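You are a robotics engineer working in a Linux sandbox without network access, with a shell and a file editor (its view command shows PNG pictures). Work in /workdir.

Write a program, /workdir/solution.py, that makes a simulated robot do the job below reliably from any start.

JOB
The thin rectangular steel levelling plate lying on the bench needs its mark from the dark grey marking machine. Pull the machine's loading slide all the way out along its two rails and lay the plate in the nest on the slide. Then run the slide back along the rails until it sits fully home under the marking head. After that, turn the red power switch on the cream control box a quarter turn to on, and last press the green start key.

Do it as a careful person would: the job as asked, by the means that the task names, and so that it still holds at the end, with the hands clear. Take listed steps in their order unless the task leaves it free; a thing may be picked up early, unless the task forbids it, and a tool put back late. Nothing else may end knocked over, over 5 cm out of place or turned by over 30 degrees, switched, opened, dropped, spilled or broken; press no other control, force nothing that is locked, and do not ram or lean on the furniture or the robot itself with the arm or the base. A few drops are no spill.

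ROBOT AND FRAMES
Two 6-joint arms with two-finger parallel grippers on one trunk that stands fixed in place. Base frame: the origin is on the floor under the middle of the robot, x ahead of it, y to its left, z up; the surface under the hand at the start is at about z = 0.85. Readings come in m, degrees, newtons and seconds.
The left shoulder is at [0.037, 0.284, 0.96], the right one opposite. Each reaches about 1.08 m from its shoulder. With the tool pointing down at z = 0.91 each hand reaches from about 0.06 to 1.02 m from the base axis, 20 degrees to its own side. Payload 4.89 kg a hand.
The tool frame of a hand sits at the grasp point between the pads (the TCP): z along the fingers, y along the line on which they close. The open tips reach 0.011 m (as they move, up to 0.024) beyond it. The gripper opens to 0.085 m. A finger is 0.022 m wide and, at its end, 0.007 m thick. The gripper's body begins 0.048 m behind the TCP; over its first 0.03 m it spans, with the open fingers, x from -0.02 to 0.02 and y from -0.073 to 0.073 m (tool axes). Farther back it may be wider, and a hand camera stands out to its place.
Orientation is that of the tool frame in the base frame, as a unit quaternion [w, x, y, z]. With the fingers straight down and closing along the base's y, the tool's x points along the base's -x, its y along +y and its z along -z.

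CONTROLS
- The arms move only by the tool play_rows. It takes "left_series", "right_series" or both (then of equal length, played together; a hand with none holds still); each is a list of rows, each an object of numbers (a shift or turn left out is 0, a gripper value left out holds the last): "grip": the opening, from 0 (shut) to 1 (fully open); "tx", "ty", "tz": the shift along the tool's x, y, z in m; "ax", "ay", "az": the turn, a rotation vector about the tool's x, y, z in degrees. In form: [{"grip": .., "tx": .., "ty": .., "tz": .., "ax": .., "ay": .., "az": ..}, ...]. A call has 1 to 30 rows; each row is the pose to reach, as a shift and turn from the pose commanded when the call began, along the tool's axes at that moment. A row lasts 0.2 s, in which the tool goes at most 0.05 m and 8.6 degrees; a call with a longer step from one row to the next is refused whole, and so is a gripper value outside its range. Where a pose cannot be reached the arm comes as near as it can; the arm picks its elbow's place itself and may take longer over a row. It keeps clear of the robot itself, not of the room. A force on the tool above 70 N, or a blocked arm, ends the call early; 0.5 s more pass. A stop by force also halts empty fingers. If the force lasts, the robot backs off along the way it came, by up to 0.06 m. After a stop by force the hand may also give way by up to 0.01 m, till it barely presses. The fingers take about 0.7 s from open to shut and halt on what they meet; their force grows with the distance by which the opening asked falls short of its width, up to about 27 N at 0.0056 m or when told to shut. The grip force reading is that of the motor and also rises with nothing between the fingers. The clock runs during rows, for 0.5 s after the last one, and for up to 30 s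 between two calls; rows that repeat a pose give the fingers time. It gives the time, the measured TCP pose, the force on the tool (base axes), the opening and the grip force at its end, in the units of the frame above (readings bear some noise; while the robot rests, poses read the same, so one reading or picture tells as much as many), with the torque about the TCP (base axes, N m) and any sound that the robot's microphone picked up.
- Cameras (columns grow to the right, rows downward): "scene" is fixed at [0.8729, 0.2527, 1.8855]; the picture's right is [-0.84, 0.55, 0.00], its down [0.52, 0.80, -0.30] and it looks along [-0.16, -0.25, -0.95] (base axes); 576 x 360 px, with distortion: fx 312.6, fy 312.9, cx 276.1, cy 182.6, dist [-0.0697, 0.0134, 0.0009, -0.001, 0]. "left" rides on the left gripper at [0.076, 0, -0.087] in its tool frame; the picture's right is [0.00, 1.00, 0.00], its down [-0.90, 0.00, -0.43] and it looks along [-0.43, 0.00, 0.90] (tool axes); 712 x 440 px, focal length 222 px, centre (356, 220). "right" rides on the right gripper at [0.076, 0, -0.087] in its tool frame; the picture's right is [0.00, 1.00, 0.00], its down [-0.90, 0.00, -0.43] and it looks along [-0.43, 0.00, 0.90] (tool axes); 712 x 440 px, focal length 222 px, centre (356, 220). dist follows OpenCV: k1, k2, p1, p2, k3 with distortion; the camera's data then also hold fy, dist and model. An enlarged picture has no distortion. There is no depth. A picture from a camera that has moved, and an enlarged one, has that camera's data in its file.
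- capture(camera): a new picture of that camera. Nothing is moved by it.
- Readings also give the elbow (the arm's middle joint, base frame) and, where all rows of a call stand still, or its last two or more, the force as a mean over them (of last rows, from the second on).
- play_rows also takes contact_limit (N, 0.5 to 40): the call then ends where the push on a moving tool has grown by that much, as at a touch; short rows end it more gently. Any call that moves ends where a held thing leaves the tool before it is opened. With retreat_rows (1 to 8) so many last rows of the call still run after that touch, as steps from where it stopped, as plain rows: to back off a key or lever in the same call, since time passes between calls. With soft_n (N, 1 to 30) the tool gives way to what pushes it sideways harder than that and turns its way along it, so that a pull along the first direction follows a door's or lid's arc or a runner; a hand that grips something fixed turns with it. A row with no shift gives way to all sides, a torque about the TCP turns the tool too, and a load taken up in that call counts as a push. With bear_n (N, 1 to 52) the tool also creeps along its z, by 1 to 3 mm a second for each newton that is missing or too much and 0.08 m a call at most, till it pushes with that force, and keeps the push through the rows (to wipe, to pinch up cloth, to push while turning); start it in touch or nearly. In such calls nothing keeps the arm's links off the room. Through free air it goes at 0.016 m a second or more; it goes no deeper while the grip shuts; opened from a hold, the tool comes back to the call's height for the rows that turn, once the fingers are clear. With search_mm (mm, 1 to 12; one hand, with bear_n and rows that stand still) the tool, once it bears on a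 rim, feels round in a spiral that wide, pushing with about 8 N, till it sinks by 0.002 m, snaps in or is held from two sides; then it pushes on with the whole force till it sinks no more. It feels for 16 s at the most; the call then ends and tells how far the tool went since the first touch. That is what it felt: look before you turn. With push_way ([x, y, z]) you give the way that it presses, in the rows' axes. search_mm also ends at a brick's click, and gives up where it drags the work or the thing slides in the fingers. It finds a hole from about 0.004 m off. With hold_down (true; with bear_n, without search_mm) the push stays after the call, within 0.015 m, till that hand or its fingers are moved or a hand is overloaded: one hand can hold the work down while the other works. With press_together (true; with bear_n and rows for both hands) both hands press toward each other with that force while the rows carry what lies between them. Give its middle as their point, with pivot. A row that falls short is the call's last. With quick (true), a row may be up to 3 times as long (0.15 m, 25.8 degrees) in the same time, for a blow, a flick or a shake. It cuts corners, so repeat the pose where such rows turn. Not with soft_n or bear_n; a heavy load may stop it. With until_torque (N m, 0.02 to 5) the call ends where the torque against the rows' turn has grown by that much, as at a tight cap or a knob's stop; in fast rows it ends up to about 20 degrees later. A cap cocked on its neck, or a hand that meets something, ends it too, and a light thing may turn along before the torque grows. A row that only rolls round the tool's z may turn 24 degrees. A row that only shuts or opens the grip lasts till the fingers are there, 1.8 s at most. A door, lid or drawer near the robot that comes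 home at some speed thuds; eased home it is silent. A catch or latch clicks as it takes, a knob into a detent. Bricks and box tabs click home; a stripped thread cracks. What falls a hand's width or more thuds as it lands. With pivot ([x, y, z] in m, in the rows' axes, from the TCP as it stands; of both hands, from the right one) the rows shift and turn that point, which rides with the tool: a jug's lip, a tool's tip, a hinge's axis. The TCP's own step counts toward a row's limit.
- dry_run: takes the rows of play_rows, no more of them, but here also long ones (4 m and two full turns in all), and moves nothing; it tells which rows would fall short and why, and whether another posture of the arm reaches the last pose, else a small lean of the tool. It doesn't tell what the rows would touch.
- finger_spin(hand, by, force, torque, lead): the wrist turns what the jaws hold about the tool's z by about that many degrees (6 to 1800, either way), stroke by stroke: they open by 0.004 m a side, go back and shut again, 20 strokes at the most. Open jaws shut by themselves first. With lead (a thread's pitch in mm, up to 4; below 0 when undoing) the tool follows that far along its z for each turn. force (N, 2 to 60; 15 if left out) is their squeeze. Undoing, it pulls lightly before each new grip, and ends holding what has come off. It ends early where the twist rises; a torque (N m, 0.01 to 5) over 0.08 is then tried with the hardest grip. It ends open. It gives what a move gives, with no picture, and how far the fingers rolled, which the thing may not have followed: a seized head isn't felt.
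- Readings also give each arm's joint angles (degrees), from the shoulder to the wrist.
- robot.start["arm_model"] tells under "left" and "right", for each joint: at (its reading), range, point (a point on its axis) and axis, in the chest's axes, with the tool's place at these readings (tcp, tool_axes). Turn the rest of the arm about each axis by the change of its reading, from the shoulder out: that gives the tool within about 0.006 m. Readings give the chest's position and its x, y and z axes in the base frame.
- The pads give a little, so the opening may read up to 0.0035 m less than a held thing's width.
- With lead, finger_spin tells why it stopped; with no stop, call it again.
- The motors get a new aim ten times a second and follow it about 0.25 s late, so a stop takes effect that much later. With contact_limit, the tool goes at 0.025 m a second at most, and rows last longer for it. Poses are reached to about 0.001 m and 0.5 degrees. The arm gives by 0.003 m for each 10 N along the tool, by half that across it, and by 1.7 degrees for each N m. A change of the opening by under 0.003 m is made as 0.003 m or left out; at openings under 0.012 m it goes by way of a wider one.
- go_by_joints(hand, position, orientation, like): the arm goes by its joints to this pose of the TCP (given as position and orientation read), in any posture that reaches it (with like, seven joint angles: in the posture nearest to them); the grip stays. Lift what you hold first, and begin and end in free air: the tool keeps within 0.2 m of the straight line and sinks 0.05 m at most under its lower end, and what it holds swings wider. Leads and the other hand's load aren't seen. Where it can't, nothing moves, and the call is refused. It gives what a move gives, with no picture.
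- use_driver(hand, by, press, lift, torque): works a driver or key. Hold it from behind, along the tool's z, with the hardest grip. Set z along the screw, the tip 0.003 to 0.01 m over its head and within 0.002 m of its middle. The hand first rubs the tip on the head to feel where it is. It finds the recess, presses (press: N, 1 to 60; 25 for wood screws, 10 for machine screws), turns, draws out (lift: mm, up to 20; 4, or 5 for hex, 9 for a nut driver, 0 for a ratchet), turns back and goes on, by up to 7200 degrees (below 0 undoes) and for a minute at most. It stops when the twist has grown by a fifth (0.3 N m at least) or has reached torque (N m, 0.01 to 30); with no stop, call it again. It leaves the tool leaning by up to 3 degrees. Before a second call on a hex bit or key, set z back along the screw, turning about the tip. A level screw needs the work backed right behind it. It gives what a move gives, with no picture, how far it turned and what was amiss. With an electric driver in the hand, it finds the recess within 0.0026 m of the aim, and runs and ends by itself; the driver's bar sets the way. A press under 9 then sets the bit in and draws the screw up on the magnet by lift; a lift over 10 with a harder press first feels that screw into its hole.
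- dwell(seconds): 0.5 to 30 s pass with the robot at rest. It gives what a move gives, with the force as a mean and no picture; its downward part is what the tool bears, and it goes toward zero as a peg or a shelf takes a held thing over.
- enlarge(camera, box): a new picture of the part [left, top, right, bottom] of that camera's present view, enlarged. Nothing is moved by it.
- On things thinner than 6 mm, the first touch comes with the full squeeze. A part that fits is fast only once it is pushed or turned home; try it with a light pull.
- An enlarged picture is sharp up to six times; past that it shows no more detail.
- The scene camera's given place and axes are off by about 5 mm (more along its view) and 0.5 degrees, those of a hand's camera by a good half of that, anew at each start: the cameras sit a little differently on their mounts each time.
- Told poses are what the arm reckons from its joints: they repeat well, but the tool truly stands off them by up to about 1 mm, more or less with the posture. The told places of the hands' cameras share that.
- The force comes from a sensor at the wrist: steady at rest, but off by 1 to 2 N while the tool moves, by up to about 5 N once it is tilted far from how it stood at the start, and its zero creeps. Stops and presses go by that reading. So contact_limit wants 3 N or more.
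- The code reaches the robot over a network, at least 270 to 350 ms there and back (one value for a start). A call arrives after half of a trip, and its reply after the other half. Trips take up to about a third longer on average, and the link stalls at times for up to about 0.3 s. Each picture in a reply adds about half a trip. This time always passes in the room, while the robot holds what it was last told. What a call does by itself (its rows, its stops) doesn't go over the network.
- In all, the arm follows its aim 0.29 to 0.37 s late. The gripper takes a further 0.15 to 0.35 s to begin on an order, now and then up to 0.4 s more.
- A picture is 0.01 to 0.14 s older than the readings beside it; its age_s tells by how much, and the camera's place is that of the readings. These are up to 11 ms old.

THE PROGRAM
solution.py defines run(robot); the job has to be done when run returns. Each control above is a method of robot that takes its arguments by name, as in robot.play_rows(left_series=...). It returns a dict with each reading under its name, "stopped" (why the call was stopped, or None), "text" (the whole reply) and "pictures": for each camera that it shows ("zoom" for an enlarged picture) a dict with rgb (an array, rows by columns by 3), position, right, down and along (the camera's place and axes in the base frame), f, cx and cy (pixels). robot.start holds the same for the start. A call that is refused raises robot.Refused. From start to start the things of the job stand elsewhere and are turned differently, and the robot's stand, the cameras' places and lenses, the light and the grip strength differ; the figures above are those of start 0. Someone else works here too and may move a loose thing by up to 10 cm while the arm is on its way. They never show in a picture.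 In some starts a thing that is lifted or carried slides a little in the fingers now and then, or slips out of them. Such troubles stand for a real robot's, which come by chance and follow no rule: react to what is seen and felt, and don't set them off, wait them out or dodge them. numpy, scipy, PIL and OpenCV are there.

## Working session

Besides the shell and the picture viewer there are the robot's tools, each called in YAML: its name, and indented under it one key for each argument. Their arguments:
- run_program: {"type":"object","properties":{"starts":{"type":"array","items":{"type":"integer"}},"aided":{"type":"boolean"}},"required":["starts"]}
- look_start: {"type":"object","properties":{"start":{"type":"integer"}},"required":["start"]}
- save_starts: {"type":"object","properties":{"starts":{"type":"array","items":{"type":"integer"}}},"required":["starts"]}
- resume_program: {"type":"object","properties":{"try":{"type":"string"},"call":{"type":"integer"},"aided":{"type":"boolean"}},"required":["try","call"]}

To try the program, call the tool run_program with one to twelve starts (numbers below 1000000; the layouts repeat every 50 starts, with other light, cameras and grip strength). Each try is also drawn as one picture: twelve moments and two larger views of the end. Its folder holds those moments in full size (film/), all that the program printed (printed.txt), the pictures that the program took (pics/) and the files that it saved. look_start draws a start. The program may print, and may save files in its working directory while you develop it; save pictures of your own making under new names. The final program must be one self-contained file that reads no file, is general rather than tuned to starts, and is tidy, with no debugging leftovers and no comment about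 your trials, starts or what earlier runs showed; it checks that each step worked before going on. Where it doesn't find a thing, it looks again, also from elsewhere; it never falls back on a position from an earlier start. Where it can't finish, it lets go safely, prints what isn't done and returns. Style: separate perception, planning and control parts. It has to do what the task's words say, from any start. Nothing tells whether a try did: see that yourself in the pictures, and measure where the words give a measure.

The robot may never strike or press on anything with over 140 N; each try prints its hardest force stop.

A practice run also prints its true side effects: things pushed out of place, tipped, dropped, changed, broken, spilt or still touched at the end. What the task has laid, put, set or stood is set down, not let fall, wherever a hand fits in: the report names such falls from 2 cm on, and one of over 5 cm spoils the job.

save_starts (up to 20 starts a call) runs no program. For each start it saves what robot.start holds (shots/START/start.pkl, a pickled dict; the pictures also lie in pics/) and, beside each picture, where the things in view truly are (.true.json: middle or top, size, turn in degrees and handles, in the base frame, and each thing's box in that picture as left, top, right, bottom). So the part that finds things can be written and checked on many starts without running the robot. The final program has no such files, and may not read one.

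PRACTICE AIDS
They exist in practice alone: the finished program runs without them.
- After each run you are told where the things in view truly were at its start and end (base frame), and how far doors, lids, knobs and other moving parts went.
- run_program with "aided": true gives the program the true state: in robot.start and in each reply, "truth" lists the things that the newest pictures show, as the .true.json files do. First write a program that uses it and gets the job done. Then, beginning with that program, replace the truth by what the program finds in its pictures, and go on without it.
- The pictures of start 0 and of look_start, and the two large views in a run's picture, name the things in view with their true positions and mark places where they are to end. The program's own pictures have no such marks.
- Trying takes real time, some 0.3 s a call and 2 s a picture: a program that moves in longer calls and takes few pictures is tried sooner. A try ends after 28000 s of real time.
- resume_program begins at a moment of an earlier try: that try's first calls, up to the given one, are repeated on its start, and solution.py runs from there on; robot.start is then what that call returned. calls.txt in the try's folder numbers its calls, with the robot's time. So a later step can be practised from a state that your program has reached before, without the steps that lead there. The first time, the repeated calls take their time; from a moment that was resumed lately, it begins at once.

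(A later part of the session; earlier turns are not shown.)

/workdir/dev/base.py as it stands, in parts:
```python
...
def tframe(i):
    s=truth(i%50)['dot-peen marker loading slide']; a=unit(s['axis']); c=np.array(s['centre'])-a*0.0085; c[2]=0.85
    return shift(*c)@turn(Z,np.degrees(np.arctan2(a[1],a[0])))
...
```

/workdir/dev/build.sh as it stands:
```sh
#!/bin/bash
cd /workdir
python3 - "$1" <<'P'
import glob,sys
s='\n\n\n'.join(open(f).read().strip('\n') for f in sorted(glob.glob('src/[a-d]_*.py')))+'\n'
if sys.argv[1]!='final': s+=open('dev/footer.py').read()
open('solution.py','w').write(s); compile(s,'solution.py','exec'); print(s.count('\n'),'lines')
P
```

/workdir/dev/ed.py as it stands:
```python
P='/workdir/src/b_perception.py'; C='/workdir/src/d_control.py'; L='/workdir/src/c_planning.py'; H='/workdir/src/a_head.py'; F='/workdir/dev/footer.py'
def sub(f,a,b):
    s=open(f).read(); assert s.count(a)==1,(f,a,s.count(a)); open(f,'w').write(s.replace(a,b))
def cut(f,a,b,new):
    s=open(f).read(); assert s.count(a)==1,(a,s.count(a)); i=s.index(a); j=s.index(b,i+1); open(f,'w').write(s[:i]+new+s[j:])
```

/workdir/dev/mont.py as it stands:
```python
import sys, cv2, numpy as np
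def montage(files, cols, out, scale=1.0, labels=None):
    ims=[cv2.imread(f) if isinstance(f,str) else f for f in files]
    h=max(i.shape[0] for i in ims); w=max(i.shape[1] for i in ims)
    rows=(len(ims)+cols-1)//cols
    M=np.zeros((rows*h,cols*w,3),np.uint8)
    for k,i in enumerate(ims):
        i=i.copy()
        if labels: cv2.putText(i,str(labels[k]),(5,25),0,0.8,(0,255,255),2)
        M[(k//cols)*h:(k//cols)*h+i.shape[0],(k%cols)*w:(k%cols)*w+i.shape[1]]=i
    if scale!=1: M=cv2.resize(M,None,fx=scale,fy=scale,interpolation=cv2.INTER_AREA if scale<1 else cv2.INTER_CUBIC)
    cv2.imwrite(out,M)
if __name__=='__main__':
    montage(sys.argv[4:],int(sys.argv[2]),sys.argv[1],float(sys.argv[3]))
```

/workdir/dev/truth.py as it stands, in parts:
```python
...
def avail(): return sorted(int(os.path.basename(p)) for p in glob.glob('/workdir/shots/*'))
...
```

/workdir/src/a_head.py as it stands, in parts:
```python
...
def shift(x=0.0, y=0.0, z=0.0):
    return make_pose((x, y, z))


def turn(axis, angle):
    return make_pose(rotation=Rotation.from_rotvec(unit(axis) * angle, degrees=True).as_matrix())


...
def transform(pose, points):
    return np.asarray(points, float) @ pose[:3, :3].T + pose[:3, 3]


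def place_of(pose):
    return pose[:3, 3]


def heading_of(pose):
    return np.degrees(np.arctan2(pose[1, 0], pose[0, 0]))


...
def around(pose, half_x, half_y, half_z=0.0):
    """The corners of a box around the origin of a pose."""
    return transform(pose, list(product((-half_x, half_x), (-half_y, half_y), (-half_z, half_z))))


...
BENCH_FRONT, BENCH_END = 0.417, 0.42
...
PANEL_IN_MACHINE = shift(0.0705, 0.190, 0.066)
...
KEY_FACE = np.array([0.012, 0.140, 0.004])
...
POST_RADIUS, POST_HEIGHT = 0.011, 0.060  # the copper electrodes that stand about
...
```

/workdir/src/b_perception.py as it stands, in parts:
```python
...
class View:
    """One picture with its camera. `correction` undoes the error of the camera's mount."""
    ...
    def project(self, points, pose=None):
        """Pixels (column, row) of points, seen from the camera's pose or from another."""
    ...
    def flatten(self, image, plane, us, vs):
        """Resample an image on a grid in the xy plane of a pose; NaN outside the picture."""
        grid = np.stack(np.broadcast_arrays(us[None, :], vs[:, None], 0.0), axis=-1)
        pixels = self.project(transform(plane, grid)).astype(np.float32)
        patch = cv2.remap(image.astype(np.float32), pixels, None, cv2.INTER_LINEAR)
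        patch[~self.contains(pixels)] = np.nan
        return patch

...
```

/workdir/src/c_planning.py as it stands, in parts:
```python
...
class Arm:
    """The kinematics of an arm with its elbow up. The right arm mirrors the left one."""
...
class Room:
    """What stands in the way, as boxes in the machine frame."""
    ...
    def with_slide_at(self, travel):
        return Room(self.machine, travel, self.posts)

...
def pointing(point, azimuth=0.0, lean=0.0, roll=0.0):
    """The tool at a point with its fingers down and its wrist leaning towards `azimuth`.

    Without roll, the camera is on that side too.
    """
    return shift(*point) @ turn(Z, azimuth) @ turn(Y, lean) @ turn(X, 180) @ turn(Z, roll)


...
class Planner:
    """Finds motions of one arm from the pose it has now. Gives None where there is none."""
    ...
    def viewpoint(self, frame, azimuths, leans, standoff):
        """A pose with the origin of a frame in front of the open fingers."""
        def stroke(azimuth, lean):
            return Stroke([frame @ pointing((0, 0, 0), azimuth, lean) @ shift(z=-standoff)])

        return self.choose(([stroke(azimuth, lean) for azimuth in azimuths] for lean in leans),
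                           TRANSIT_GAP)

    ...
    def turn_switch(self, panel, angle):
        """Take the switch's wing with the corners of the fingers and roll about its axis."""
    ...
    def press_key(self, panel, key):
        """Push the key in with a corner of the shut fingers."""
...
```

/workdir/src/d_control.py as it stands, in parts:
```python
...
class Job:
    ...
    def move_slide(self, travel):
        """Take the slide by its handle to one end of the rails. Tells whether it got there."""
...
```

```bash
cd /workdir; cat src/b_perception.py
```

```text
# ======================================================================================
# Perception
# ======================================================================================

class View:
    """One picture with its camera. `correction` undoes the error of the camera's mount."""

    def __init__(self, picture, correction=np.eye(4)):
        axes = np.column_stack([picture[name] for name in ("right", "down", "along")])
        self.told = make_pose(picture["position"], Rotation.from_matrix(axes).as_matrix())
        self.pose = self.told @ correction
        self.focal = np.array([picture["f"], picture.get("fy") or picture["f"]])
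        self.centre = np.array([picture["cx"], picture["cy"]]) - 0.5
        self.lens = np.zeros(5) if picture.get("dist") is None else np.array(picture["dist"])
        self.rgb = cv2.GaussianBlur(np.asarray(picture["rgb"], np.float32), (0, 0), 0.7)
        self.grey = self.rgb.mean(axis=2)
        self.size = np.array(self.grey.shape[::-1])

    def project(self, points, pose=None):
        """Pixels (column, row) of points, seen from the camera's pose or from another."""
        local = transform(np.linalg.inv(self.pose if pose is None else pose), points)
        depth = np.maximum(local[..., 2], 1e-4)
        x, y = (np.clip(local[..., i] / depth, -3, 3) for i in (0, 1))
        k1, k2, p1, p2, k3 = self.lens
        r2 = np.minimum(x * x + y * y, 2.0)
        radial = 1 + r2 * (k1 + r2 * (k2 + r2 * k3))
        bent = np.stack([x * radial + 2 * p1 * x * y + p2 * (r2 + 2 * x * x),
                         y * radial + 2 * p2 * x * y + p1 * (r2 + 2 * y * y)], axis=-1)
        return bent * self.focal + self.centre

    def contains(self, pixels):
        return np.all((pixels >= 1) & (pixels <= self.size - 2), axis=-1)

    def box_around(self, points, pose=None):
        """The part of the picture to enlarge so that it shows the points."""
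        pixels = self.project(points, pose)
        low, high = pixels.min(axis=0), pixels.max(axis=0)
        extent = self.size * np.clip(np.max((high - low) / self.size), 1 / 6, 1)
        corner = np.clip((low + high - extent) / 2, 0, self.size - extent)
        return [int(value) for value in np.r_[corner, corner + extent]]

    def flatten(self, image, plane, us, vs):
        """Resample an image on a grid in the xy plane of a pose; NaN outside the picture."""
        grid = np.stack(np.broadcast_arrays(us[None, :], vs[:, None], 0.0), axis=-1)
        pixels = self.project(transform(plane, grid)).astype(np.float32)
        patch = cv2.remap(image.astype(np.float32), pixels, None, cv2.INTER_LINEAR)
        patch[~self.contains(pixels)] = np.nan
        return patch

    def tint(self, colour):
        """How much of a colour each pixel has, in grey levels."""
        red, green, blue = np.moveaxis(self.rgb, 2, 0)
        return {"yellow": np.minimum(red, green) - blue,
                "green": green - np.maximum(red, blue),
                "red": red - np.maximum(green, blue)}[colour]


# An edge is a row of points with a direction along it and one towards its brighter side.
Edge = namedtuple("Edge", "points along bright")
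Match = namedtuple("Match", "pose support")


def line(start, end, bright, spacing=0.003):
    start, end = np.array(start, float), np.array(end, float)
    count = max(3, int(np.linalg.norm(end - start) / spacing))
    points = start + np.linspace(0.08, 0.92, count)[:, None] * (end - start)
    return Edge(points, np.tile(unit(end - start), (count, 1)), np.tile(bright, (count, 1)))


def rectangle(x0, x1, y0, y1, z, bright_inside, spacing=0.003):
    sign = 1 if bright_inside else -1
    return [line((x0, y0, z), (x1, y0, z), sign * Y, spacing),
            line((x0, y1, z), (x1, y1, z), -sign * Y, spacing),
            line((x0, y0, z), (x0, y1, z), sign * X, spacing),
            line((x1, y0, z), (x1, y1, z), -sign * X, spacing)]


def circle(centre, radius, count=20):
    angles = np.linspace(0, 2 * np.pi, count, endpoint=False)
    outward = np.column_stack([np.cos(angles), np.sin(angles), 0 * angles])
    return Edge(centre + radius * outward, np.cross(Z, outward), outward)


def moved(edges, pose):
    axes = pose[:3, :3].T
    return [Edge(transform(pose, edge.points), edge.along @ axes, edge.bright @ axes)
            for edge in edges]


def search_flat(view, edges, origin, half_size, headings, cell, signed, faint):
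    """Try an outline at every place and heading in a level window.

    Gives the best score at each place, the heading it was reached at, and the places
    themselves in the frame of `origin`.
    """
    pad = int(max(np.linalg.norm(e.points[:, :2], axis=1).max() for e in edges) / cell) + 2
    counts = [int(half / cell) for half in half_size]
    us, vs = (np.arange(-n - pad, n + pad + 1) * cell for n in counts)
    columns, rows = (2 * n + 1 for n in counts)
    pixel = np.linalg.norm(place_of(view.pose) - place_of(origin)) / view.focal[0]
    image = cv2.GaussianBlur(np.log(view.grey + 15), (0, 0), max(0.3, 0.5 * cell / pixel))
    slopes = {}
    for height in {edge.points[0, 2] for edge in edges}:
        dv, du = np.gradient(view.flatten(image, origin @ shift(z=height), us, vs))
        slopes[height] = np.nan_to_num(np.array([du, dv]) / (np.hypot(du, dv) + faint))

    best = np.full((rows, columns), -np.inf, np.float32)
    best_heading = np.zeros_like(best)
    for heading in headings:
        total = np.zeros_like(best)
        for edge, turned in zip(edges, moved(edges, turn(Z, heading))):
            du, dv = slopes[edge.points[0, 2]]
            nx, ny = (float(value) for value in turned.bright[0, :2])
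            across = du * nx + dv * ny
            response = (across if signed else np.abs(across)) - 0.5 * np.abs(du * ny - dv * nx)
            along = np.zeros_like(best)
            for i, j in np.rint(turned.points[:, :2] / cell).astype(int) + pad:
                along += response[j:j + rows, i:i + columns]
            total += np.sqrt(np.maximum(along / len(edge.points), 0))
        better = total > best
        best[better], best_heading[better] = total[better], heading
    return best / len(edges), best_heading, us[pad:-pad], vs[pad:-pad]


def candidates(view, edges, origin, half_size, headings, cell, signed=True, faint=0.025):
    """The likeliest level poses of an outline, best first."""
    score, heading, us, vs = search_flat(view, edges, origin, half_size, headings, cell,
                                         signed, faint)
    gap = 4
    found = []
    for _ in range(5):
        row, column = np.unravel_index(np.argmax(score), score.shape)
        if score[row, column] <= 0:
            break
        found.append(origin @ shift(us[column], vs[row]) @ turn(Z, heading[row, column]))
        score[max(0, row - gap):row + gap + 1, max(0, column - gap):column + gap + 1] = 0
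    return found


def nearest_edges(view, image, pixels, normals, reach, signed):
    """Offset along each normal to the clearest edge within reach, and its contrast."""
    offsets = np.arange(-np.ceil(reach) - 2, np.ceil(reach) + 2.1, 0.5)
    sideways = normals[:, ::-1] * [1, -1]
    probes = (pixels[:, None, None] + offsets[None, :, None, None] * normals[:, None, None]
              + np.arange(-2, 3)[None, None, :, None] * sideways[:, None, None])
    profile = map_coordinates(image, [probes[..., 1], probes[..., 0]], order=1, mode="nearest")
    profile = profile.mean(axis=2)
    step = profile[:, 4:] - profile[:, :-4]
    step, offsets = (step if signed else np.abs(step)), offsets[2:-2]
    left, middle, right = step[:, :-2], step[:, 1:-1], step[:, 2:]
    peaks = np.where((middle >= left) & (middle > right), np.maximum(middle, 0), 0)
    nearness = np.exp(-0.7 * (offsets[1:-1] / reach) ** 2)
    pick = np.arange(len(pixels)), np.argmax(np.sqrt(peaks) * nearness, axis=1)
    bend = np.maximum(2 * middle[pick] - left[pick] - right[pick], 1e-6)
    refinement = np.clip(0.25 * (right[pick] - left[pick]) / bend, -0.25, 0.25)
    return offsets[1:-1][pick[1]] + refinement, peaks[pick] * view.contains(pixels)


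def fit_outline(view, edges, start, freedom, reach, image=None, signed=True, faint=3.0):
    """Move an outline from `start` until it lies on edges of the picture.

    `freedom` is the uncertainty of the start: three shifts and three turns in its own axes.
    The support of the match is, for each edge, the share of it that was really seen.
    """
    image = view.grey if image is None else image
    points, along, bright = (np.concatenate(parts) for parts in zip(*edges))
    freedom = np.array(freedom, float)
    amounts = np.zeros(6)

    def pixels_of(local, amounts):
        return view.project(transform(start @ from_twist(amounts * freedom), local))

    for share in (1, 1, 0.6, 0.35, 0.2, 0.1, 0.1):
        pixels = pixels_of(points, amounts)
        normals = unit(pixels_of(points + 1e-4 * along, amounts) - pixels + 1e-12)
        normals = normals[:, ::-1] * [1, -1]
        scale = np.sum(normals * (pixels_of(points + 1e-4 * bright, amounts) - pixels), axis=1)
        normals *= np.sign(scale)[:, None]
        per_metre = np.median(np.abs(scale)) / 1e-4
        window = np.clip(share * reach * per_metre, 3, 80)
        offsets, contrast = nearest_edges(view, image, pixels, normals, window, signed)
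        jacobian = np.column_stack([
            np.sum(normals * (pixels_of(points, amounts + 0.01 * step) - pixels), axis=1) / 0.01
            for step in np.eye(6)])
        change = np.zeros(6)
        for spread in np.array([1, 0.5, 0.25, 0.2]) * window:
            misfit = offsets - jacobian @ change
            weights = 0.3 * contrast / (contrast + 2 * faint) / (1 + (misfit / spread) ** 2) ** 2
            normal_matrix = jacobian.T @ (weights[:, None] * jacobian) + np.eye(6)
            change = np.linalg.solve(normal_matrix, jacobian.T @ (weights * offsets) - amounts)
        amounts += change
    tolerance = max(0.8, 0.0006 * per_metre)
    seen = (np.abs(offsets - jacobian @ change) < tolerance) & (contrast > faint)
    ends = np.cumsum([len(edge.points) for edge in edges])[:-1]
    support = np.array([part.mean() for part in np.split(seen, ends)])
    return Match(start @ from_twist(amounts * freedom), support)


def calibrate_mount(view, mount):
    """The correction of a hand camera, from its own open fingers against a plain ground."""
    half, tip = FULL_OPENING / 2, tip_reach(FULL_OPENING)
    far = -FINGER_HALF_WIDTH
    edges = []
    for side in (1, -1):
        edges += [line((far, side * half, tip - 0.032), (far, side * half, tip - 0.004), -X, 0.001),
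                  line((-0.007, side * half, tip), (0.007, side * half, tip), Z, 0.0007)]
    match = fit_outline(view, moved(edges, np.linalg.inv(mount)), view.told,
                        (0.003, 0.003, 0.004, 0.25, 0.25, 0.25), 0.011, faint=6.0)
    if match.support.min() < 0.6:
        return None
    return np.linalg.inv(match.pose) @ view.told


def fence_edges(view, nest):
    """The outline of the nest's black fences, but for the sides that the plate may cover."""
    eye = transform(np.linalg.inv(nest), place_of(view.pose))
    edges = []
    for fence in FENCES:
        for side in rectangle(*fence, 0.0, False):
            first, last, bright = side.points[0], side.points[-1], side.bright[0]
            if bright[0] * first[0] < 0:
                continue
            lift = FENCE_HEIGHT / 2 * Z * (bright @ (eye - first) < 0)
            spacing = np.linalg.norm(last - first) / 10.5
            edges.append(line(first + lift, last + lift, bright, spacing))
    return edges


def nest_candidates(view):
    """Where in a wide view the nest may be, with the rails running out from under it."""
    fences = [rectangle(*fence, 0.001, False, 0.008) for fence in FENCES]
    edges = fences[0][2:] + fences[1][2:] + fences[2][:2] + fences[3][:2]
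    height = RAIL_HEIGHT - NEST_HEIGHT
    for side, (across, bright) in product((1, -1), ((RAIL_INNER, Y), (RAIL_OUTER, -Y))):
        edges.append(line((0.055, side * across, height), (0.125, side * across, height),
                          side * bright, 0.008))
    origin = shift(0.8, 0.0, BENCH_HEIGHT + NEST_HEIGHT)
    return candidates(view, edges, origin, (0.5, 0.7), np.arange(0, 360, 4), 0.0025)


def locate_nest(view, guess, half_size, enough=0.65):
    """The pose of the nest in a window around a guess, or None."""
    edges = fence_edges(view, guess)
    rough = candidates(view, edges, guess, half_size, np.arange(-4, 5, 2), 0.001, faint=0.2)
    freedom = (0.002, 0.002, 0.003, 0.1, 0.1, 1.5)
    matches = [fit_outline(view, edges, pose, freedom, 0.002, faint=12.0) for pose in rough]
    best = max(matches, key=lambda match: match.support.mean(), default=None)
    return best.pose if best and best.support.mean() > enough else None


LYING_FLAT = (0.004, 0.004, 0.0015, 0.2, 0.2, 3)


def plate_edges(spacing=0.003):
    """The outline of the plate's upper face; the plate's x runs along its length."""
    x, y = PLATE_LENGTH / 2, PLATE_WIDTH / 2
    return rectangle(-x, x, -y, y, 0.0, True, spacing)


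def fit_plate(view, guess, freedom, reach):
    """Fit the four sides and the hole, which may be at either end."""
    matches = [fit_outline(view, plate_edges(0.004) + [circle(end * HOLE_OFFSET * X, HOLE_RADIUS)],
                           guess, freedom, reach, signed=False)
               for end in (1, -1)]
    return max(matches, key=lambda match: match.support[-1])


def best_plate(matches, hole=0.55):
    """The pose of the best match that has enough of the hole, or None if none is good."""
    best = max((match for match in matches if match.support[-1] >= hole),
               key=lambda match: match.support.mean(), default=None)
    return best.pose if best and best.support.mean() > 0.72 else None


def locate_plate(view, origin, half_size, cell, hole=0.55):
    """The upper face of the plate, lying flat in a level window around `origin`; or None."""
    rough = candidates(view, plate_edges(3 * cell), origin, half_size, np.arange(0, 180, 4),
                       cell, signed=False)
    return best_plate((fit_plate(view, pose, LYING_FLAT, 2.5 * cell) for pose in rough), hole)


def confirm_plate(view, expected):
    """The plate where it is expected to lie flat, even if a part is hidden; or None."""
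    match = fit_outline(view, plate_edges(0.002), expected, LYING_FLAT, 0.004, signed=False)
    return match.pose if match.support.mean() > 0.65 else None


def locate_plate_on_slide(view, nest):
    """The plate on the slide, or None. Likeliest, it has one long side up on a long fence."""
    origin = nest @ shift(z=PLATE_THICKNESS + FENCE_HEIGHT / 2)
    slope = np.degrees(FENCE_HEIGHT / PLATE_WIDTH)
    seats = [origin @ shift(side * SEAT_OFFSET, along) @ turn(Y, -side * slope) @ turn(Z, 90)
             for side, along in product((1, -1), (0, 0.0025, -0.0025))]
    seated = best_plate(fit_plate(view, seat, (0.002, 0.001, 0.0007, 0.7, 0.3, 1), 0.002)
                        for seat in seats)
    if seated is not None:
        return seated
    rough = candidates(view, plate_edges(), origin, (0.04, 0.075), np.arange(0, 180, 3),
                       0.001, signed=False)
    return best_plate(fit_plate(view, pose @ turn(X, roll), (0.003, 0.003, 0.0015, 2, 2, 2), 0.002)
                      for pose, roll in product(rough, (0, slope, -slope)))


def nest_is_loaded(view, nest):
    """Whether a low view from the front shows the plate's side beyond both ends of the fence."""
    x = SEAT_OFFSET + PLATE_WIDTH / 2
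    edges = [line((x, end * 0.037, z), (x, end * 0.046, z), Z, 0.001)
             for end, z in product((1, -1), (FENCE_HEIGHT, FENCE_HEIGHT + PLATE_THICKNESS))]
    freedom = (0.0015, 0, 0.0005, 0, 0, 0.5)
    match = fit_outline(view, edges, nest, freedom, 0.0015, signed=False, faint=5.0)
    return match.support.mean() > 0.4


def locate_held_plate(view, guess):
    """The plate between the fingers, where it may have slid lengthwise or pitched; or None."""
    freedom = (0.005, 0.001, 0.001, 0.3, 4, 0.7)
    return best_plate(fit_plate(view, guess @ shift(x=slid) @ turn(Y, pitch), freedom, 0.004)
                      for slid, pitch in product((0, 0.007, -0.007), (0, 10, -10)))


def locate_posts(view, machine):
    """Where copper electrodes stand on the bench (machine frame)."""
    red, green, blue = np.moveaxis(view.rgb, 2, 0)
    copper = np.uint8((red - green > 0.10 * (red + 20)) & (red - blue > 0.16 * (red + 20))
                      & (green > 0.35 * red) & (green - blue < 1.2 * (red - green) + 10))
    cell = 0.003
    xs, ys = np.arange(0.06, BENCH_FRONT - POST_RADIUS, cell), np.arange(-0.7, BENCH_END, cell)
    free_bench = (xs[None, :] > 0.13) | (ys[:, None] < -0.15)
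    posts = []
    while len(posts) < 8:
        layers = [np.nan_to_num(view.flatten(copper, machine @ shift(z=height), xs, ys))
                  for height in np.linspace(0.005, 0.045, 5)]
        score = cv2.GaussianBlur(np.mean(layers, axis=0), (0, 0), 0.006 / cell) * free_bench
        row, column = np.unravel_index(np.argmax(score), score.shape)
        if score[row, column] < 0.3:
            break
        posts.append(np.array([xs[column], ys[row]]))
        middle = machine @ shift(*posts[-1], POST_HEIGHT / 2)
        hull = around(middle, 1.5 * POST_RADIUS, 1.5 * POST_RADIUS, 0.6 * POST_HEIGHT)
        cv2.fillConvexPoly(copper, cv2.convexHull(np.int32(view.project(hull))), 0)
    return posts


def locate_panel(view, guess):
    """The pose of the panel, from the yellow label around the switch; or None."""
    half = LABEL_SIDE / 2
    edges = moved(rectangle(-half, half, -half, half, 0.0, True, 0.002), PANEL_FRONT)
    yellow = view.tint("yellow")
    grid = np.arange(-0.06, 0.06, 0.001)
    patch = np.nan_to_num(view.flatten(yellow, guess @ PANEL_FRONT, grid, grid))
    rows, columns = np.nonzero(patch > max(0.4 * patch.max(), 15))
    if len(rows) < 1000:
        return None
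    middle = [grid[np.percentile(index, (2, 98)).astype(int)].mean() for index in (columns, rows)]
    freedom = (0.005, 0.003, 0.003, 0.1, 0.1, 0.3)
    match = fit_outline(view, edges, guess @ shift(0, *middle), freedom, 0.004, yellow, faint=8.0)
    return match.pose if match.support.min() > 0.5 else None


def switch_angle(view, panel):
    """Where the white pointer on the red switch points, or None."""
    cell = 0.0002
    grid = np.arange(-0.013, 0.013, cell)
    plane = panel @ PANEL_FRONT @ shift(z=WING_TOP)
    white = np.nan_to_num(view.flatten(view.rgb.min(axis=2), plane, grid, grid))
    count, labels = cv2.connectedComponents(np.uint8(white > (np.median(white) + white.max()) / 2))
    for label in range(1, count):
        rows, columns = np.nonzero(labels == label)
        points = np.column_stack([grid[columns], grid[rows]])
        if not 8e-6 < len(points) * cell ** 2 < 45e-6:
            continue
        middle = points.mean(axis=0)
        lengthwise = np.linalg.svd(points - middle, full_matrices=False)[2][0]
        outward = lengthwise @ middle
        if 0.004 < abs(outward) < 0.009 and abs(outward) > 0.9 * np.linalg.norm(middle):
            return np.degrees(np.arctan2(*lengthwise * np.sign(outward)))
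    return None


def locate_key(view, panel):
    """The middle of the green key's face in the panel frame, or None."""
    cell = 0.0005
    grid = np.arange(-0.025, 0.025, cell)
    plane = panel @ shift(*KEY_FACE) @ PANEL_FRONT @ shift(z=-0.003)
    green = np.nan_to_num(view.flatten(view.tint("green"), plane, grid, grid))
    rows, columns = np.nonzero(green > max(0.5 * green.max(), 12))
    if not 0.5 < len(rows) * cell ** 2 / (np.pi * KEY_RADIUS ** 2) < 1.8:
        return None
    return KEY_FACE + (0, grid[columns].mean(), grid[rows].mean())


def display_is_lit(view, panel):
    left, right, bottom, top = DISPLAY
    green = view.flatten(view.rgb[..., 1], panel @ PANEL_FRONT,
                         np.arange(left, right, 0.001), np.arange(bottom, top, 0.001))
    dark, light = np.percentile(np.nan_to_num(green), (20, 90))
    return light - dark > 70
```

```bash
cd /workdir; grep -n "locate_posts\|locate_nest\|locate_plate " runs/023_start105/trace.txt | cut -c1-200; cat dev/p4.py | head -60
```

```text
8:  locate_nest -> [871.5 -67.6 901.3][135.5   0.   -0. ] W[871.5 -67.6 901.3] h135.5 cpu 0.1
10:  locate_posts -> ([ 288. -223.], [ 288. -304.]) cpu 0.0
12:  locate_plate -> [258.3 199.5   3.1][26.  0.  0.] W[547.4 -28.6 853.1] h161.5 cpu 0.2
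19:  locate_nest -> [-4.8 -1.8 51.9][-0.3  0.   0. ] W[876.2 -69.6 901.9] h135.2 cpu 0.1
25:    locate_posts -> ([132. 191.]) cpu 0.0
27:    locate_plate -> [257.1 199.6   3.3][25.6 -0.   0. ] W[553.1 -30.  853.3] h160.8 cpu 0.2
50:      locate_nest -> [169.2   0.2  51.1][-0.2 -0.  -0. ] W[756.   49.5 901.1] h135.0 cpu 0.1
78:      locate_nest -> [169.4  -0.5  51. ][-0.3 -0.   0. ] W[756.3  50.1 901. ] h134.9 cpu 0.0
94:      locate_nest -> [169.2  -0.4  51.3][-0.1 -0.   0. ] W[756.4  49.9 901.3] h135.1 cpu 0.0
120:      locate_nest -> [ 0.4 -0.1 51.7][-0.1  0.  -0. ] W[876.  -69.2 901.7] h135.1 cpu 0.1
from base import *
# kinematics check
for i in (0,5,17):
  s=start(i)
  for n in ('left','right'):
    a=Arm(n); P=rpose(s,n); q=a.solve([P]); print(q[0],s[n+'_joint angles'],mm(twist_between(P,a.place(q)[0][0])))
for i in avail():
    M=tframe(i); Mi=np.linalg.inv(M)
    posts={tuple(transform(Mi,t['centre'])[:2].round(3)) for c in ('scene','left','right') for t in json.load(open(f'/workdir/shots/{i}/pics/000_{c}.true.json'))['things'] if 'electrode' in t['name']}
    room=Room(M,0,[np.array(p) for p in posts]); out=room.with_slide_at(0.17); plate=tplate(i); t=time.process_time()
    line=f'{i} '
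    for n in ('left','right'):
        a=Arm(n); rest=pointing(a.mirror*(0.42,0.38,1.22),180); p=Planner(a,room,rest); po=Planner(a,out,rest); panel=M@PANEL_IN_MACHINE
        f=lambda s:'Y' if s else '-'
        pk=po.pick(plate)
        line+=f" | {n}: home {f(p.viewpoint(room.nest,(0,),(40,50),0.18))} pull {f(p.move_slide(0.17))} outv {f(po.viewpoint(out.nest,(90,-90),(0,15,30),0.08))} grasps {len(po.grasps())} pick {f(pk)}"
        if pk:
            hold=np.linalg.inv(pk.poses[1])@plate; w=Planner(a,out,pk.poses[1]).carry(hold); line+=f" carry {len(w) if w else None}"
        else:
            d=p.drag_clear(plate,Planner(Arm('left'),out,rest*1)); line+=f" drag {None if not d else (transform(Mi,place_of(d.poses[2]))-transform(Mi,place_of(d.poses[1])))[:2]}"
        line+=f" pv {f(p.viewpoint(panel@shift(0,0.07,0.005),(0,),(45,55),0.09))} sw {f(p.turn_switch(panel,-45))} key {f(p.press_key(panel,KEY_FACE))}"
    print(line,'%.1f'%(time.process_time()-t),flush=True)
```

```bash
cd /workdir; ls runs/023_start105/pics | grep png | head -12; grep -h "locate_posts" runs/0{19,23}_start*/trace.txt | sed -E 's/ cpu.*//; s/^ +//' | sort | uniq -c | sort -rn | head -70; cat dev/base.py; ls dev
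```

```text
000_left.png
000_right.png
000_scene.png
006_scene.png
007_zoom.png
010_zoom.png
013_zoom.png
015_left.png
033_zoom.png
038_zoom.png
045_zoom.png
051_zoom.png
     14 locate_posts -> ()
      3 locate_posts -> ([ 288. -352.], [  60. -670.])
      2 locate_posts -> ([ 294. -292.])
      2 locate_posts -> ([ 291. -310.], [ 291. -391.], [  87. -622.], [  60. -610.])
      2 locate_posts -> ([ 132. -412.])
      2 locate_posts -> ([ 132. -409.])
      1 locate_posts -> ([132. 191.])
      1 locate_posts -> ([ 378. -415.])
      1 locate_posts -> ([ 378. -412.])
      1 locate_posts -> ([ 375. -415.])
      1 locate_posts -> ([ 372. -418.], [ 375. -490.])
      1 locate_posts -> ([ 372. -415.], [ 372. -496.])
      1 locate_posts -> ([ 291. -607.], [ 288. -532.])
      1 locate_posts -> ([ 291. -526.], [ 291. -598.])
      1 locate_posts -> ([ 291. -460.])
      1 locate_posts -> ([ 291. -376.], [ 297. -442.])
      1 locate_posts -> ([ 291. -376.], [ 291. -457.])
      1 locate_posts -> ([ 291. -301.], [ 285. -235.])
      1 locate_posts -> ([ 291. -232.], [ 291. -304.])
      1 locate_posts -> ([ 288. -625.], [  60. -628.])
      1 locate_posts -> ([ 288. -556.], [ 288. -646.])
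      1 locate_posts -> ([ 288. -526.], [ 285. -613.])
      1 locate_posts -> ([ 288. -523.], [  81. -610.])
      1 locate_posts -> ([ 288. -517.], [ 291. -592.])
      1 locate_posts -> ([ 288. -460.], [ 288. -376.], [  60. -646.])
      1 locate_posts -> ([ 288. -352.], [  60. -673.])
      1 locate_posts -> ([ 288. -352.], [  60. -667.])
      1 locate_posts -> ([ 288. -346.], [ 288. -268.])
      1 locate_posts -> ([ 288. -262.], [ 291. -340.])
      1 locate_posts -> ([ 288. -259.], [ 288. -337.], [  81. -616.])
      1 locate_posts -> ([ 288. -223.], [ 288. -304.])
      1 locate_posts -> ([ 285. -688.], [ 285. -604.], [  81. -604.])
      1 locate_posts -> ([ 285. -607.], [ 288. -520.])
      1 locate_posts -> ([ 285. -376.], [ 288. -451.], [  60. -631.])
      1 locate_posts -> ([ 282. -616.], [  60. -619.])
      1 locate_posts -> ([ 282. -541.], [ 288. -616.])
      1 locate_posts -> ([ 282. -520.], [ 291. -592.])
      1 locate_posts -> ([ 282. -376.], [ 288. -454.])
      1 locate_posts -> ([ 279. -541.], [ 291. -610.])
      1 locate_posts -> ([ 138. -409.])
      1 locate_posts -> ([ 132. -412.], [ 129. -493.])
      1 locate_posts -> ([ 129. -415.])
      1 locate_posts -> ([ 129. -412.], [ 129. -493.], [  60. -637.])
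      1 locate_posts -> ([ 129. -412.], [ 129. -493.])
      1 locate_posts -> ([ 129. -412.], [ 126. -496.], [  60. -634.])
      1 locate_posts -> ([ 129. -409.])
import sys,time,pickle,json,glob,os; sys.path.insert(0,'/workdir/dev')
from truth import *
from mont import montage
exec(''.join(open(f).read() for f in sorted(glob.glob('/workdir/src/[a-d]_*.py'))))
def tframe(i):
    s=truth(i%50)['dot-peen marker loading slide']; a=unit(s['axis']); c=np.array(s['centre'])-a*0.0085; c[2]=0.85
    return shift(*c)@turn(Z,np.degrees(np.arctan2(a[1],a[0])))
def tplate(i):
    p=truth(i%50)['one hundred by fifty millimetre levelling plate']; return shift(*p['centre'][:2],0.853)@turn(Z,p['yaw'])
np.set_printoptions(precision=2,suppress=True,linewidth=200)
def draw(view,edges,pose,im=None,col=(0,0,255),s=2):
    if im is None: im=cv2.resize(np.ascontiguousarray(view.rgb[...,::-1]).astype(np.uint8),None,fx=s,fy=s,interpolation=cv2.INTER_CUBIC)
    for e in edges:
        for p in view.project(transform(pose,e.points)):
            q=(p+0.5)*s-0.5
            if np.all(np.abs(q)<1e4): cv2.circle(im,tuple(int(v) for v in np.rint(q*16)),14,col,-1,cv2.LINE_AA,4)
    return im
def saved(r): return pickle.load(open(f'/workdir/runs/{r}/saved.pkl','rb'))
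def mm(t): return np.r_[t[:3]*1000,t[3:]]
def rpose(r,n):
    q=r[n+'_orientation']; return make_pose(r[n+'_position'],Rotation.from_quat([q[1],q[2],q[3],q[0]]).as_matrix())
def smount(i,n='left'):
    s=start(i); return np.linalg.inv(rpose(s,n))@View(s['pictures'][n]).told
import re
def runpic(run,n,corr=None):
    d=sorted(glob.glob(f"/workdir/runs/{run}*"))[0]
    calls=[int(l.split()[0]) for l in open(d+'/calls.txt') if l.split()[3] in('capture','enlarge')]
    f=sorted(x for x in glob.glob(d+'/pics/*.png') if '/000_' not in x)[calls.index(n)]
    p=json.load(open(f[:-4]+'.json')); p['rgb']=cv2.imread(f)[...,::-1]
    if corr is None:
        m=re.findall(r'calib (\[.*\])',open(d+'/trace.txt' if os.path.exists(d+'/trace.txt') else d+'/printed.txt').read())
        corr=from_twist(np.array(eval(m[0]))*[1e-3,1e-3,1e-3,1,1,1]) if m and p.get('dist') is None and p['position'][2]<1.5 else np.eye(4)
    return View(p,corr)
__pycache__
base.py
brief.sh
build.sh
cal17.npy
ed.py
fit1.py
footer.py
inject.py
layout.py
lib0.py
m1.png
m2.png
margin.py
mont.py
p1.py
p10.py
p11.py
p12.py
p13.py
p14.py
p15.py
p2.py
p3.py
p4.py
p5.py
p6.py
p7.py
p8.py
p9.py
rect.py
t1.py
t2.py
t3.py
truth.py
z.png
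```

View /workdir/runs/023_start105/pics/015_left.png

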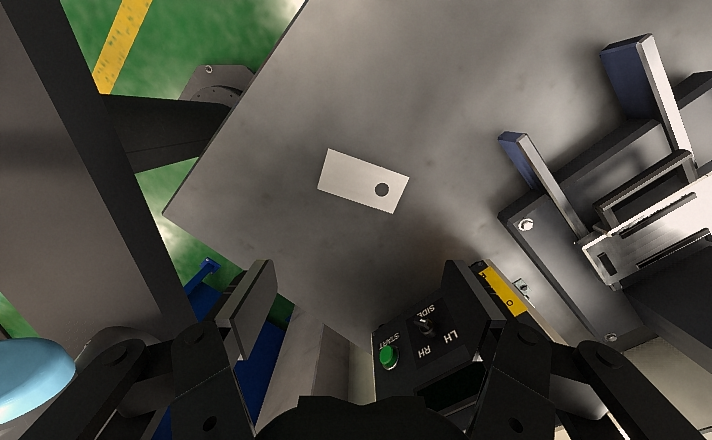

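```bash
cd /workdir/dev; cat > p16.py <<'P'
from base import *
# electrode detector: scores of true and false detections on all wide pictures of the runs
def true_posts(i):
    Mi=np.linalg.inv(tframe(i)); P=[]
    for c in ('scene','left','right'):
        for f in glob.glob(f'/workdir/shots/{i%50}/pics/000_{c}.true.json'):
            P+=[transform(Mi,t['centre'])[:2] for t in json.load(open(f))['things'] if 'electrode' in t['name']]
    return P
def scan(view,machine,thr=0.12):
    red, green, blue = np.moveaxis(view.rgb, 2, 0)
    copper = np.uint8((red - green > 0.10 * (red + 20)) & (red - blue > 0.16 * (red + 20))
                      & (green > 0.35 * red) & (green - blue < 1.2 * (red - green) + 10))
    cell = 0.003
    xs, ys = np.arange(0.06, BENCH_FRONT - POST_RADIUS, cell), np.arange(-0.7, BENCH_END, cell)
    free_bench = (xs[None, :] > 0.13) | (ys[:, None] < -0.15)
    out=[]
    while len(out) < 10:
        layers = [np.nan_to_num(view.flatten(copper, machine @ shift(z=h), xs, ys)) for h in np.linspace(0.005, 0.045, 5)]
        score = cv2.GaussianBlur(np.mean(layers, axis=0), (0, 0), 0.006 / cell) * free_bench
        r, c = np.unravel_index(np.argmax(score), score.shape)
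        if score[r,c] < thr: break
        p=np.array([xs[c], ys[r]]); out.append((p,score[r,c]))
        hull = around(machine @ shift(*p, POST_HEIGHT / 2), 1.5 * POST_RADIUS, 1.5 * POST_RADIUS, 0.6 * POST_HEIGHT)
        cv2.fillConvexPoly(copper, cv2.convexHull(np.int32(view.project(hull))), 0)
    return out
rows=[];n=0
for d in sorted(glob.glob('/workdir/runs/0[12]*_start*')):
    i=int(d.split('start')[1]); M=tframe(i)
    for f in sorted(glob.glob(d+'/pics/*_left.png')+glob.glob(d+'/pics/*_right.png')+glob.glob(d+'/pics/*_scene.png')):
        if '/000_' in f: continue
        p=json.load(open(f[:-4]+'.json')); p['rgb']=cv2.imread(f)[...,::-1]; n+=1
        for q,s in scan(View(p),M):
            rows.append((f[14:],*np.round(q*1000),round(float(s),2)))
pickle.dump(rows,open('/tmp/posts.pkl','wb')); print(n,len(rows))
for r in rows:
    if r[2]>-200: print(r)
P
time python3 p16.py; python3 - <<'P'
import sys; sys.path.insert(0,'/workdir/dev')
from base import *
for i in avail():
    Mi=np.linalg.inv(tframe(i))
    print(i,sorted({tuple((transform(Mi,t['centre'])[:2]*1000).round(-1).astype(int).tolist()) for c in ('scene','left','right') for t in json.load(open(f'/workdir/shots/{i}/pics/000_{c}.true.json'))['things'] if 'electrode' in t['name']}),end='; ')
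P
```

```text
418 528
('019_start67/pics/015_left.png', np.float64(135.0), np.float64(188.0), 0.26)
('019_start67/pics/113_left.png', np.float64(141.0), np.float64(176.0), 0.19)
('020_start67/pics/015_left.png', np.float64(132.0), np.float64(188.0), 0.25)
('021_start67/pics/015_left.png', np.float64(132.0), np.float64(188.0), 0.24)
('021_start67/pics/059_left.png', np.float64(147.0), np.float64(176.0), 0.15)
('021_start67/pics/105_left.png', np.float64(132.0), np.float64(182.0), 0.27)
('021_start67/pics/130_left.png', np.float64(132.0), np.float64(182.0), 0.21)
('021_start67/pics/154_left.png', np.float64(132.0), np.float64(173.0), 0.14)
('021_start67/pics/178_left.png', np.float64(132.0), np.float64(176.0), 0.29)
('021_start67/pics/213_left.png', np.float64(132.0), np.float64(182.0), 0.22)
('023_start105/pics/015_left.png', np.float64(132.0), np.float64(188.0), 0.84)
('023_start67/pics/015_left.png', np.float64(132.0), np.float64(188.0), 0.23)
0 []; 1 []; 2 []; 3 [(290, -250)]; 4 []; 5 [(290, -220)]; 6 [(380, -410)]; 7 []; 8 []; 9 []; 10 [(290, -370)]; 11 []; 12 []; 13 []; 14 []; 15 []; 16 []; 17 [(290, -340)]; 18 []; 19 [(290, -210)]; 20 [(200, -410)]; 21 []; 22 []; 23 []; 24 [(380, -410)]; 25 []; 26 []; 27 []; 28 []; 29 [(290, -220)]; 
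real	0m24.773s
user	0m21.959s
sys	0m1.387s
```

```bash
cd /workdir/dev; python3 - <<'P'
from ed import *
sub(P,'''    """Where copper electrodes stand on the bench (machine frame)."""''','''    """Where copper electrodes stand on the bench (machine frame).

    The bench in front of the control box is left out: it mirrors the red switch in brown.
    """''')
sub(P,"np.arange(-0.7, BENCH_END, cell)","np.arange(-0.7, 0.11, cell)")
P
cat > p17.py <<'P'
from base import *
print(sorted({(round(place_of(tframe(i))[0],3),round(place_of(tframe(i))[1],3),round(heading_of(tframe(i)))) for i in avail()}))
f=lambda s:1 if s else 0
for yaw in (135,180,225):
  for x in (0.8,0.84,0.877,0.912,0.95,0.985,1.02,1.07):
    line=f'{yaw} x{x:.2f} '
    for y in (-0.25,-0.18,-0.106,-0.035,0.035,0.106,0.18):
        M=shift(x,y,0.85)@turn(Z,yaw); room=Room(M,0,[]); out=room.with_slide_at(0.17); panel=M@PANEL_IN_MACHINE
        res=np.zeros(8,int)
        for n in ('left','right'):
            a=Arm(n); rest=pointing(a.mirror*(0.42,0.38,1.22),180); p=Planner(a,room,rest); po=Planner(a,out,rest)
            tests=[lambda:any(p.viewpoint(room.nest,s,(40,50),0.18) for s in ((0,),(20,),(-20,))),lambda:p.move_slide(0.17),lambda:any(po.viewpoint(out.nest,s,(0,15,30),0.08) for s in ((90,-90),(0,),(45,-45))),po.grasps,lambda:po.move_slide(0),
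                   lambda:any(p.viewpoint(panel@shift(0,0.07,0.005),s,(45,55),d) for s,d in (((0,),0.09),((12,-12),0.11),((0,),0.15))),lambda:p.turn_switch(panel,-45),lambda:p.press_key(panel,KEY_FACE)]
            for k,t in enumerate(tests):
                if not res[k]: res[k]=f(t())
        line+=' '+''.join(c if r else '_' for c,r in zip('hpogbvsk',res)).replace('hpogbvsk','   ok   ')
    print(line,flush=True)
P
time python3 p17.py
```

```text
[(np.float64(0.841), np.float64(-0.035), 135), (np.float64(0.877), np.float64(-0.071), 135), (np.float64(0.877), np.float64(-0.0), 135), (np.float64(0.912), np.float64(-0.106), 135), (np.float64(0.912), np.float64(-0.035), 135), (np.float64(0.947), np.float64(-0.071), 135), (np.float64(1.019), np.float64(0.02), 180)]
135 x0.80     ok       ok       ok       ok       ok       ok       ok   
135 x0.84     ok       ok       ok       ok       ok       ok       ok   
135 x0.88     ok       ok       ok       ok       ok       ok       ok   
135 x0.91     ok       ok       ok       ok       ok       ok       ok   
135 x0.95     ok       ok       ok       ok       ok       ok       ok   
135 x0.98     ok       ok       ok       ok       ok       ok       ok   
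135 x1.02     ok    hpog_vsk hpog_vsk    ok       ok       ok       ok   
135 x1.07  hpog_vsk h_og_vsk h_o__vsk hpo__vsk hpog_vsk    ok       ok   
180 x0.80     ok       ok       ok       ok       ok       ok       ok   
180 x0.84     ok       ok       ok       ok       ok       ok       ok   
180 x0.88     ok       ok       ok       ok       ok       ok       ok   
180 x0.91     ok       ok       ok       ok       ok       ok       ok   
180 x0.95     ok       ok       ok       ok       ok       ok       ok   
180 x0.98     ok       ok       ok       ok       ok       ok       ok   
180 x1.02     ok       ok       ok       ok       ok       ok       ok   
180 x1.07     ok       ok       ok    hpog_vsk hpog_vsk    ok    hpogbv_k
225 x0.80     ok       ok       ok       ok       ok       ok       ok   
225 x0.84     ok       ok       ok       ok       ok       ok       ok   
225 x0.88     ok       ok       ok       ok       ok       ok       ok   
225 x0.91     ok       ok       ok       ok       ok       ok       ok   
225 x0.95  hpogbv__ hpogbv_k hpogbv_k hpogbv_k hpogbv_k hpogbvs_ hpogbv__
225 x0.98  hpogbv__ hpogbv__ hpogbv__ hpogbv__ hpogbv__ hpogbv__ hpogbv__
225 x1.02  hpogbv__ hpogbv__ hpogbv__ hpogbv__ hpogbv__ hpog_v__ hpog_v__
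225 x1.07  hpogb___ hpogb___ hpogb___ hpog____ hpo_____ h_o_____ h_og____
real	0m6.647s
user	0m6.696s
sys	0m0.151s
```

```bash
cd /workdir; dev/build.sh
```

```text
1591 lines
```

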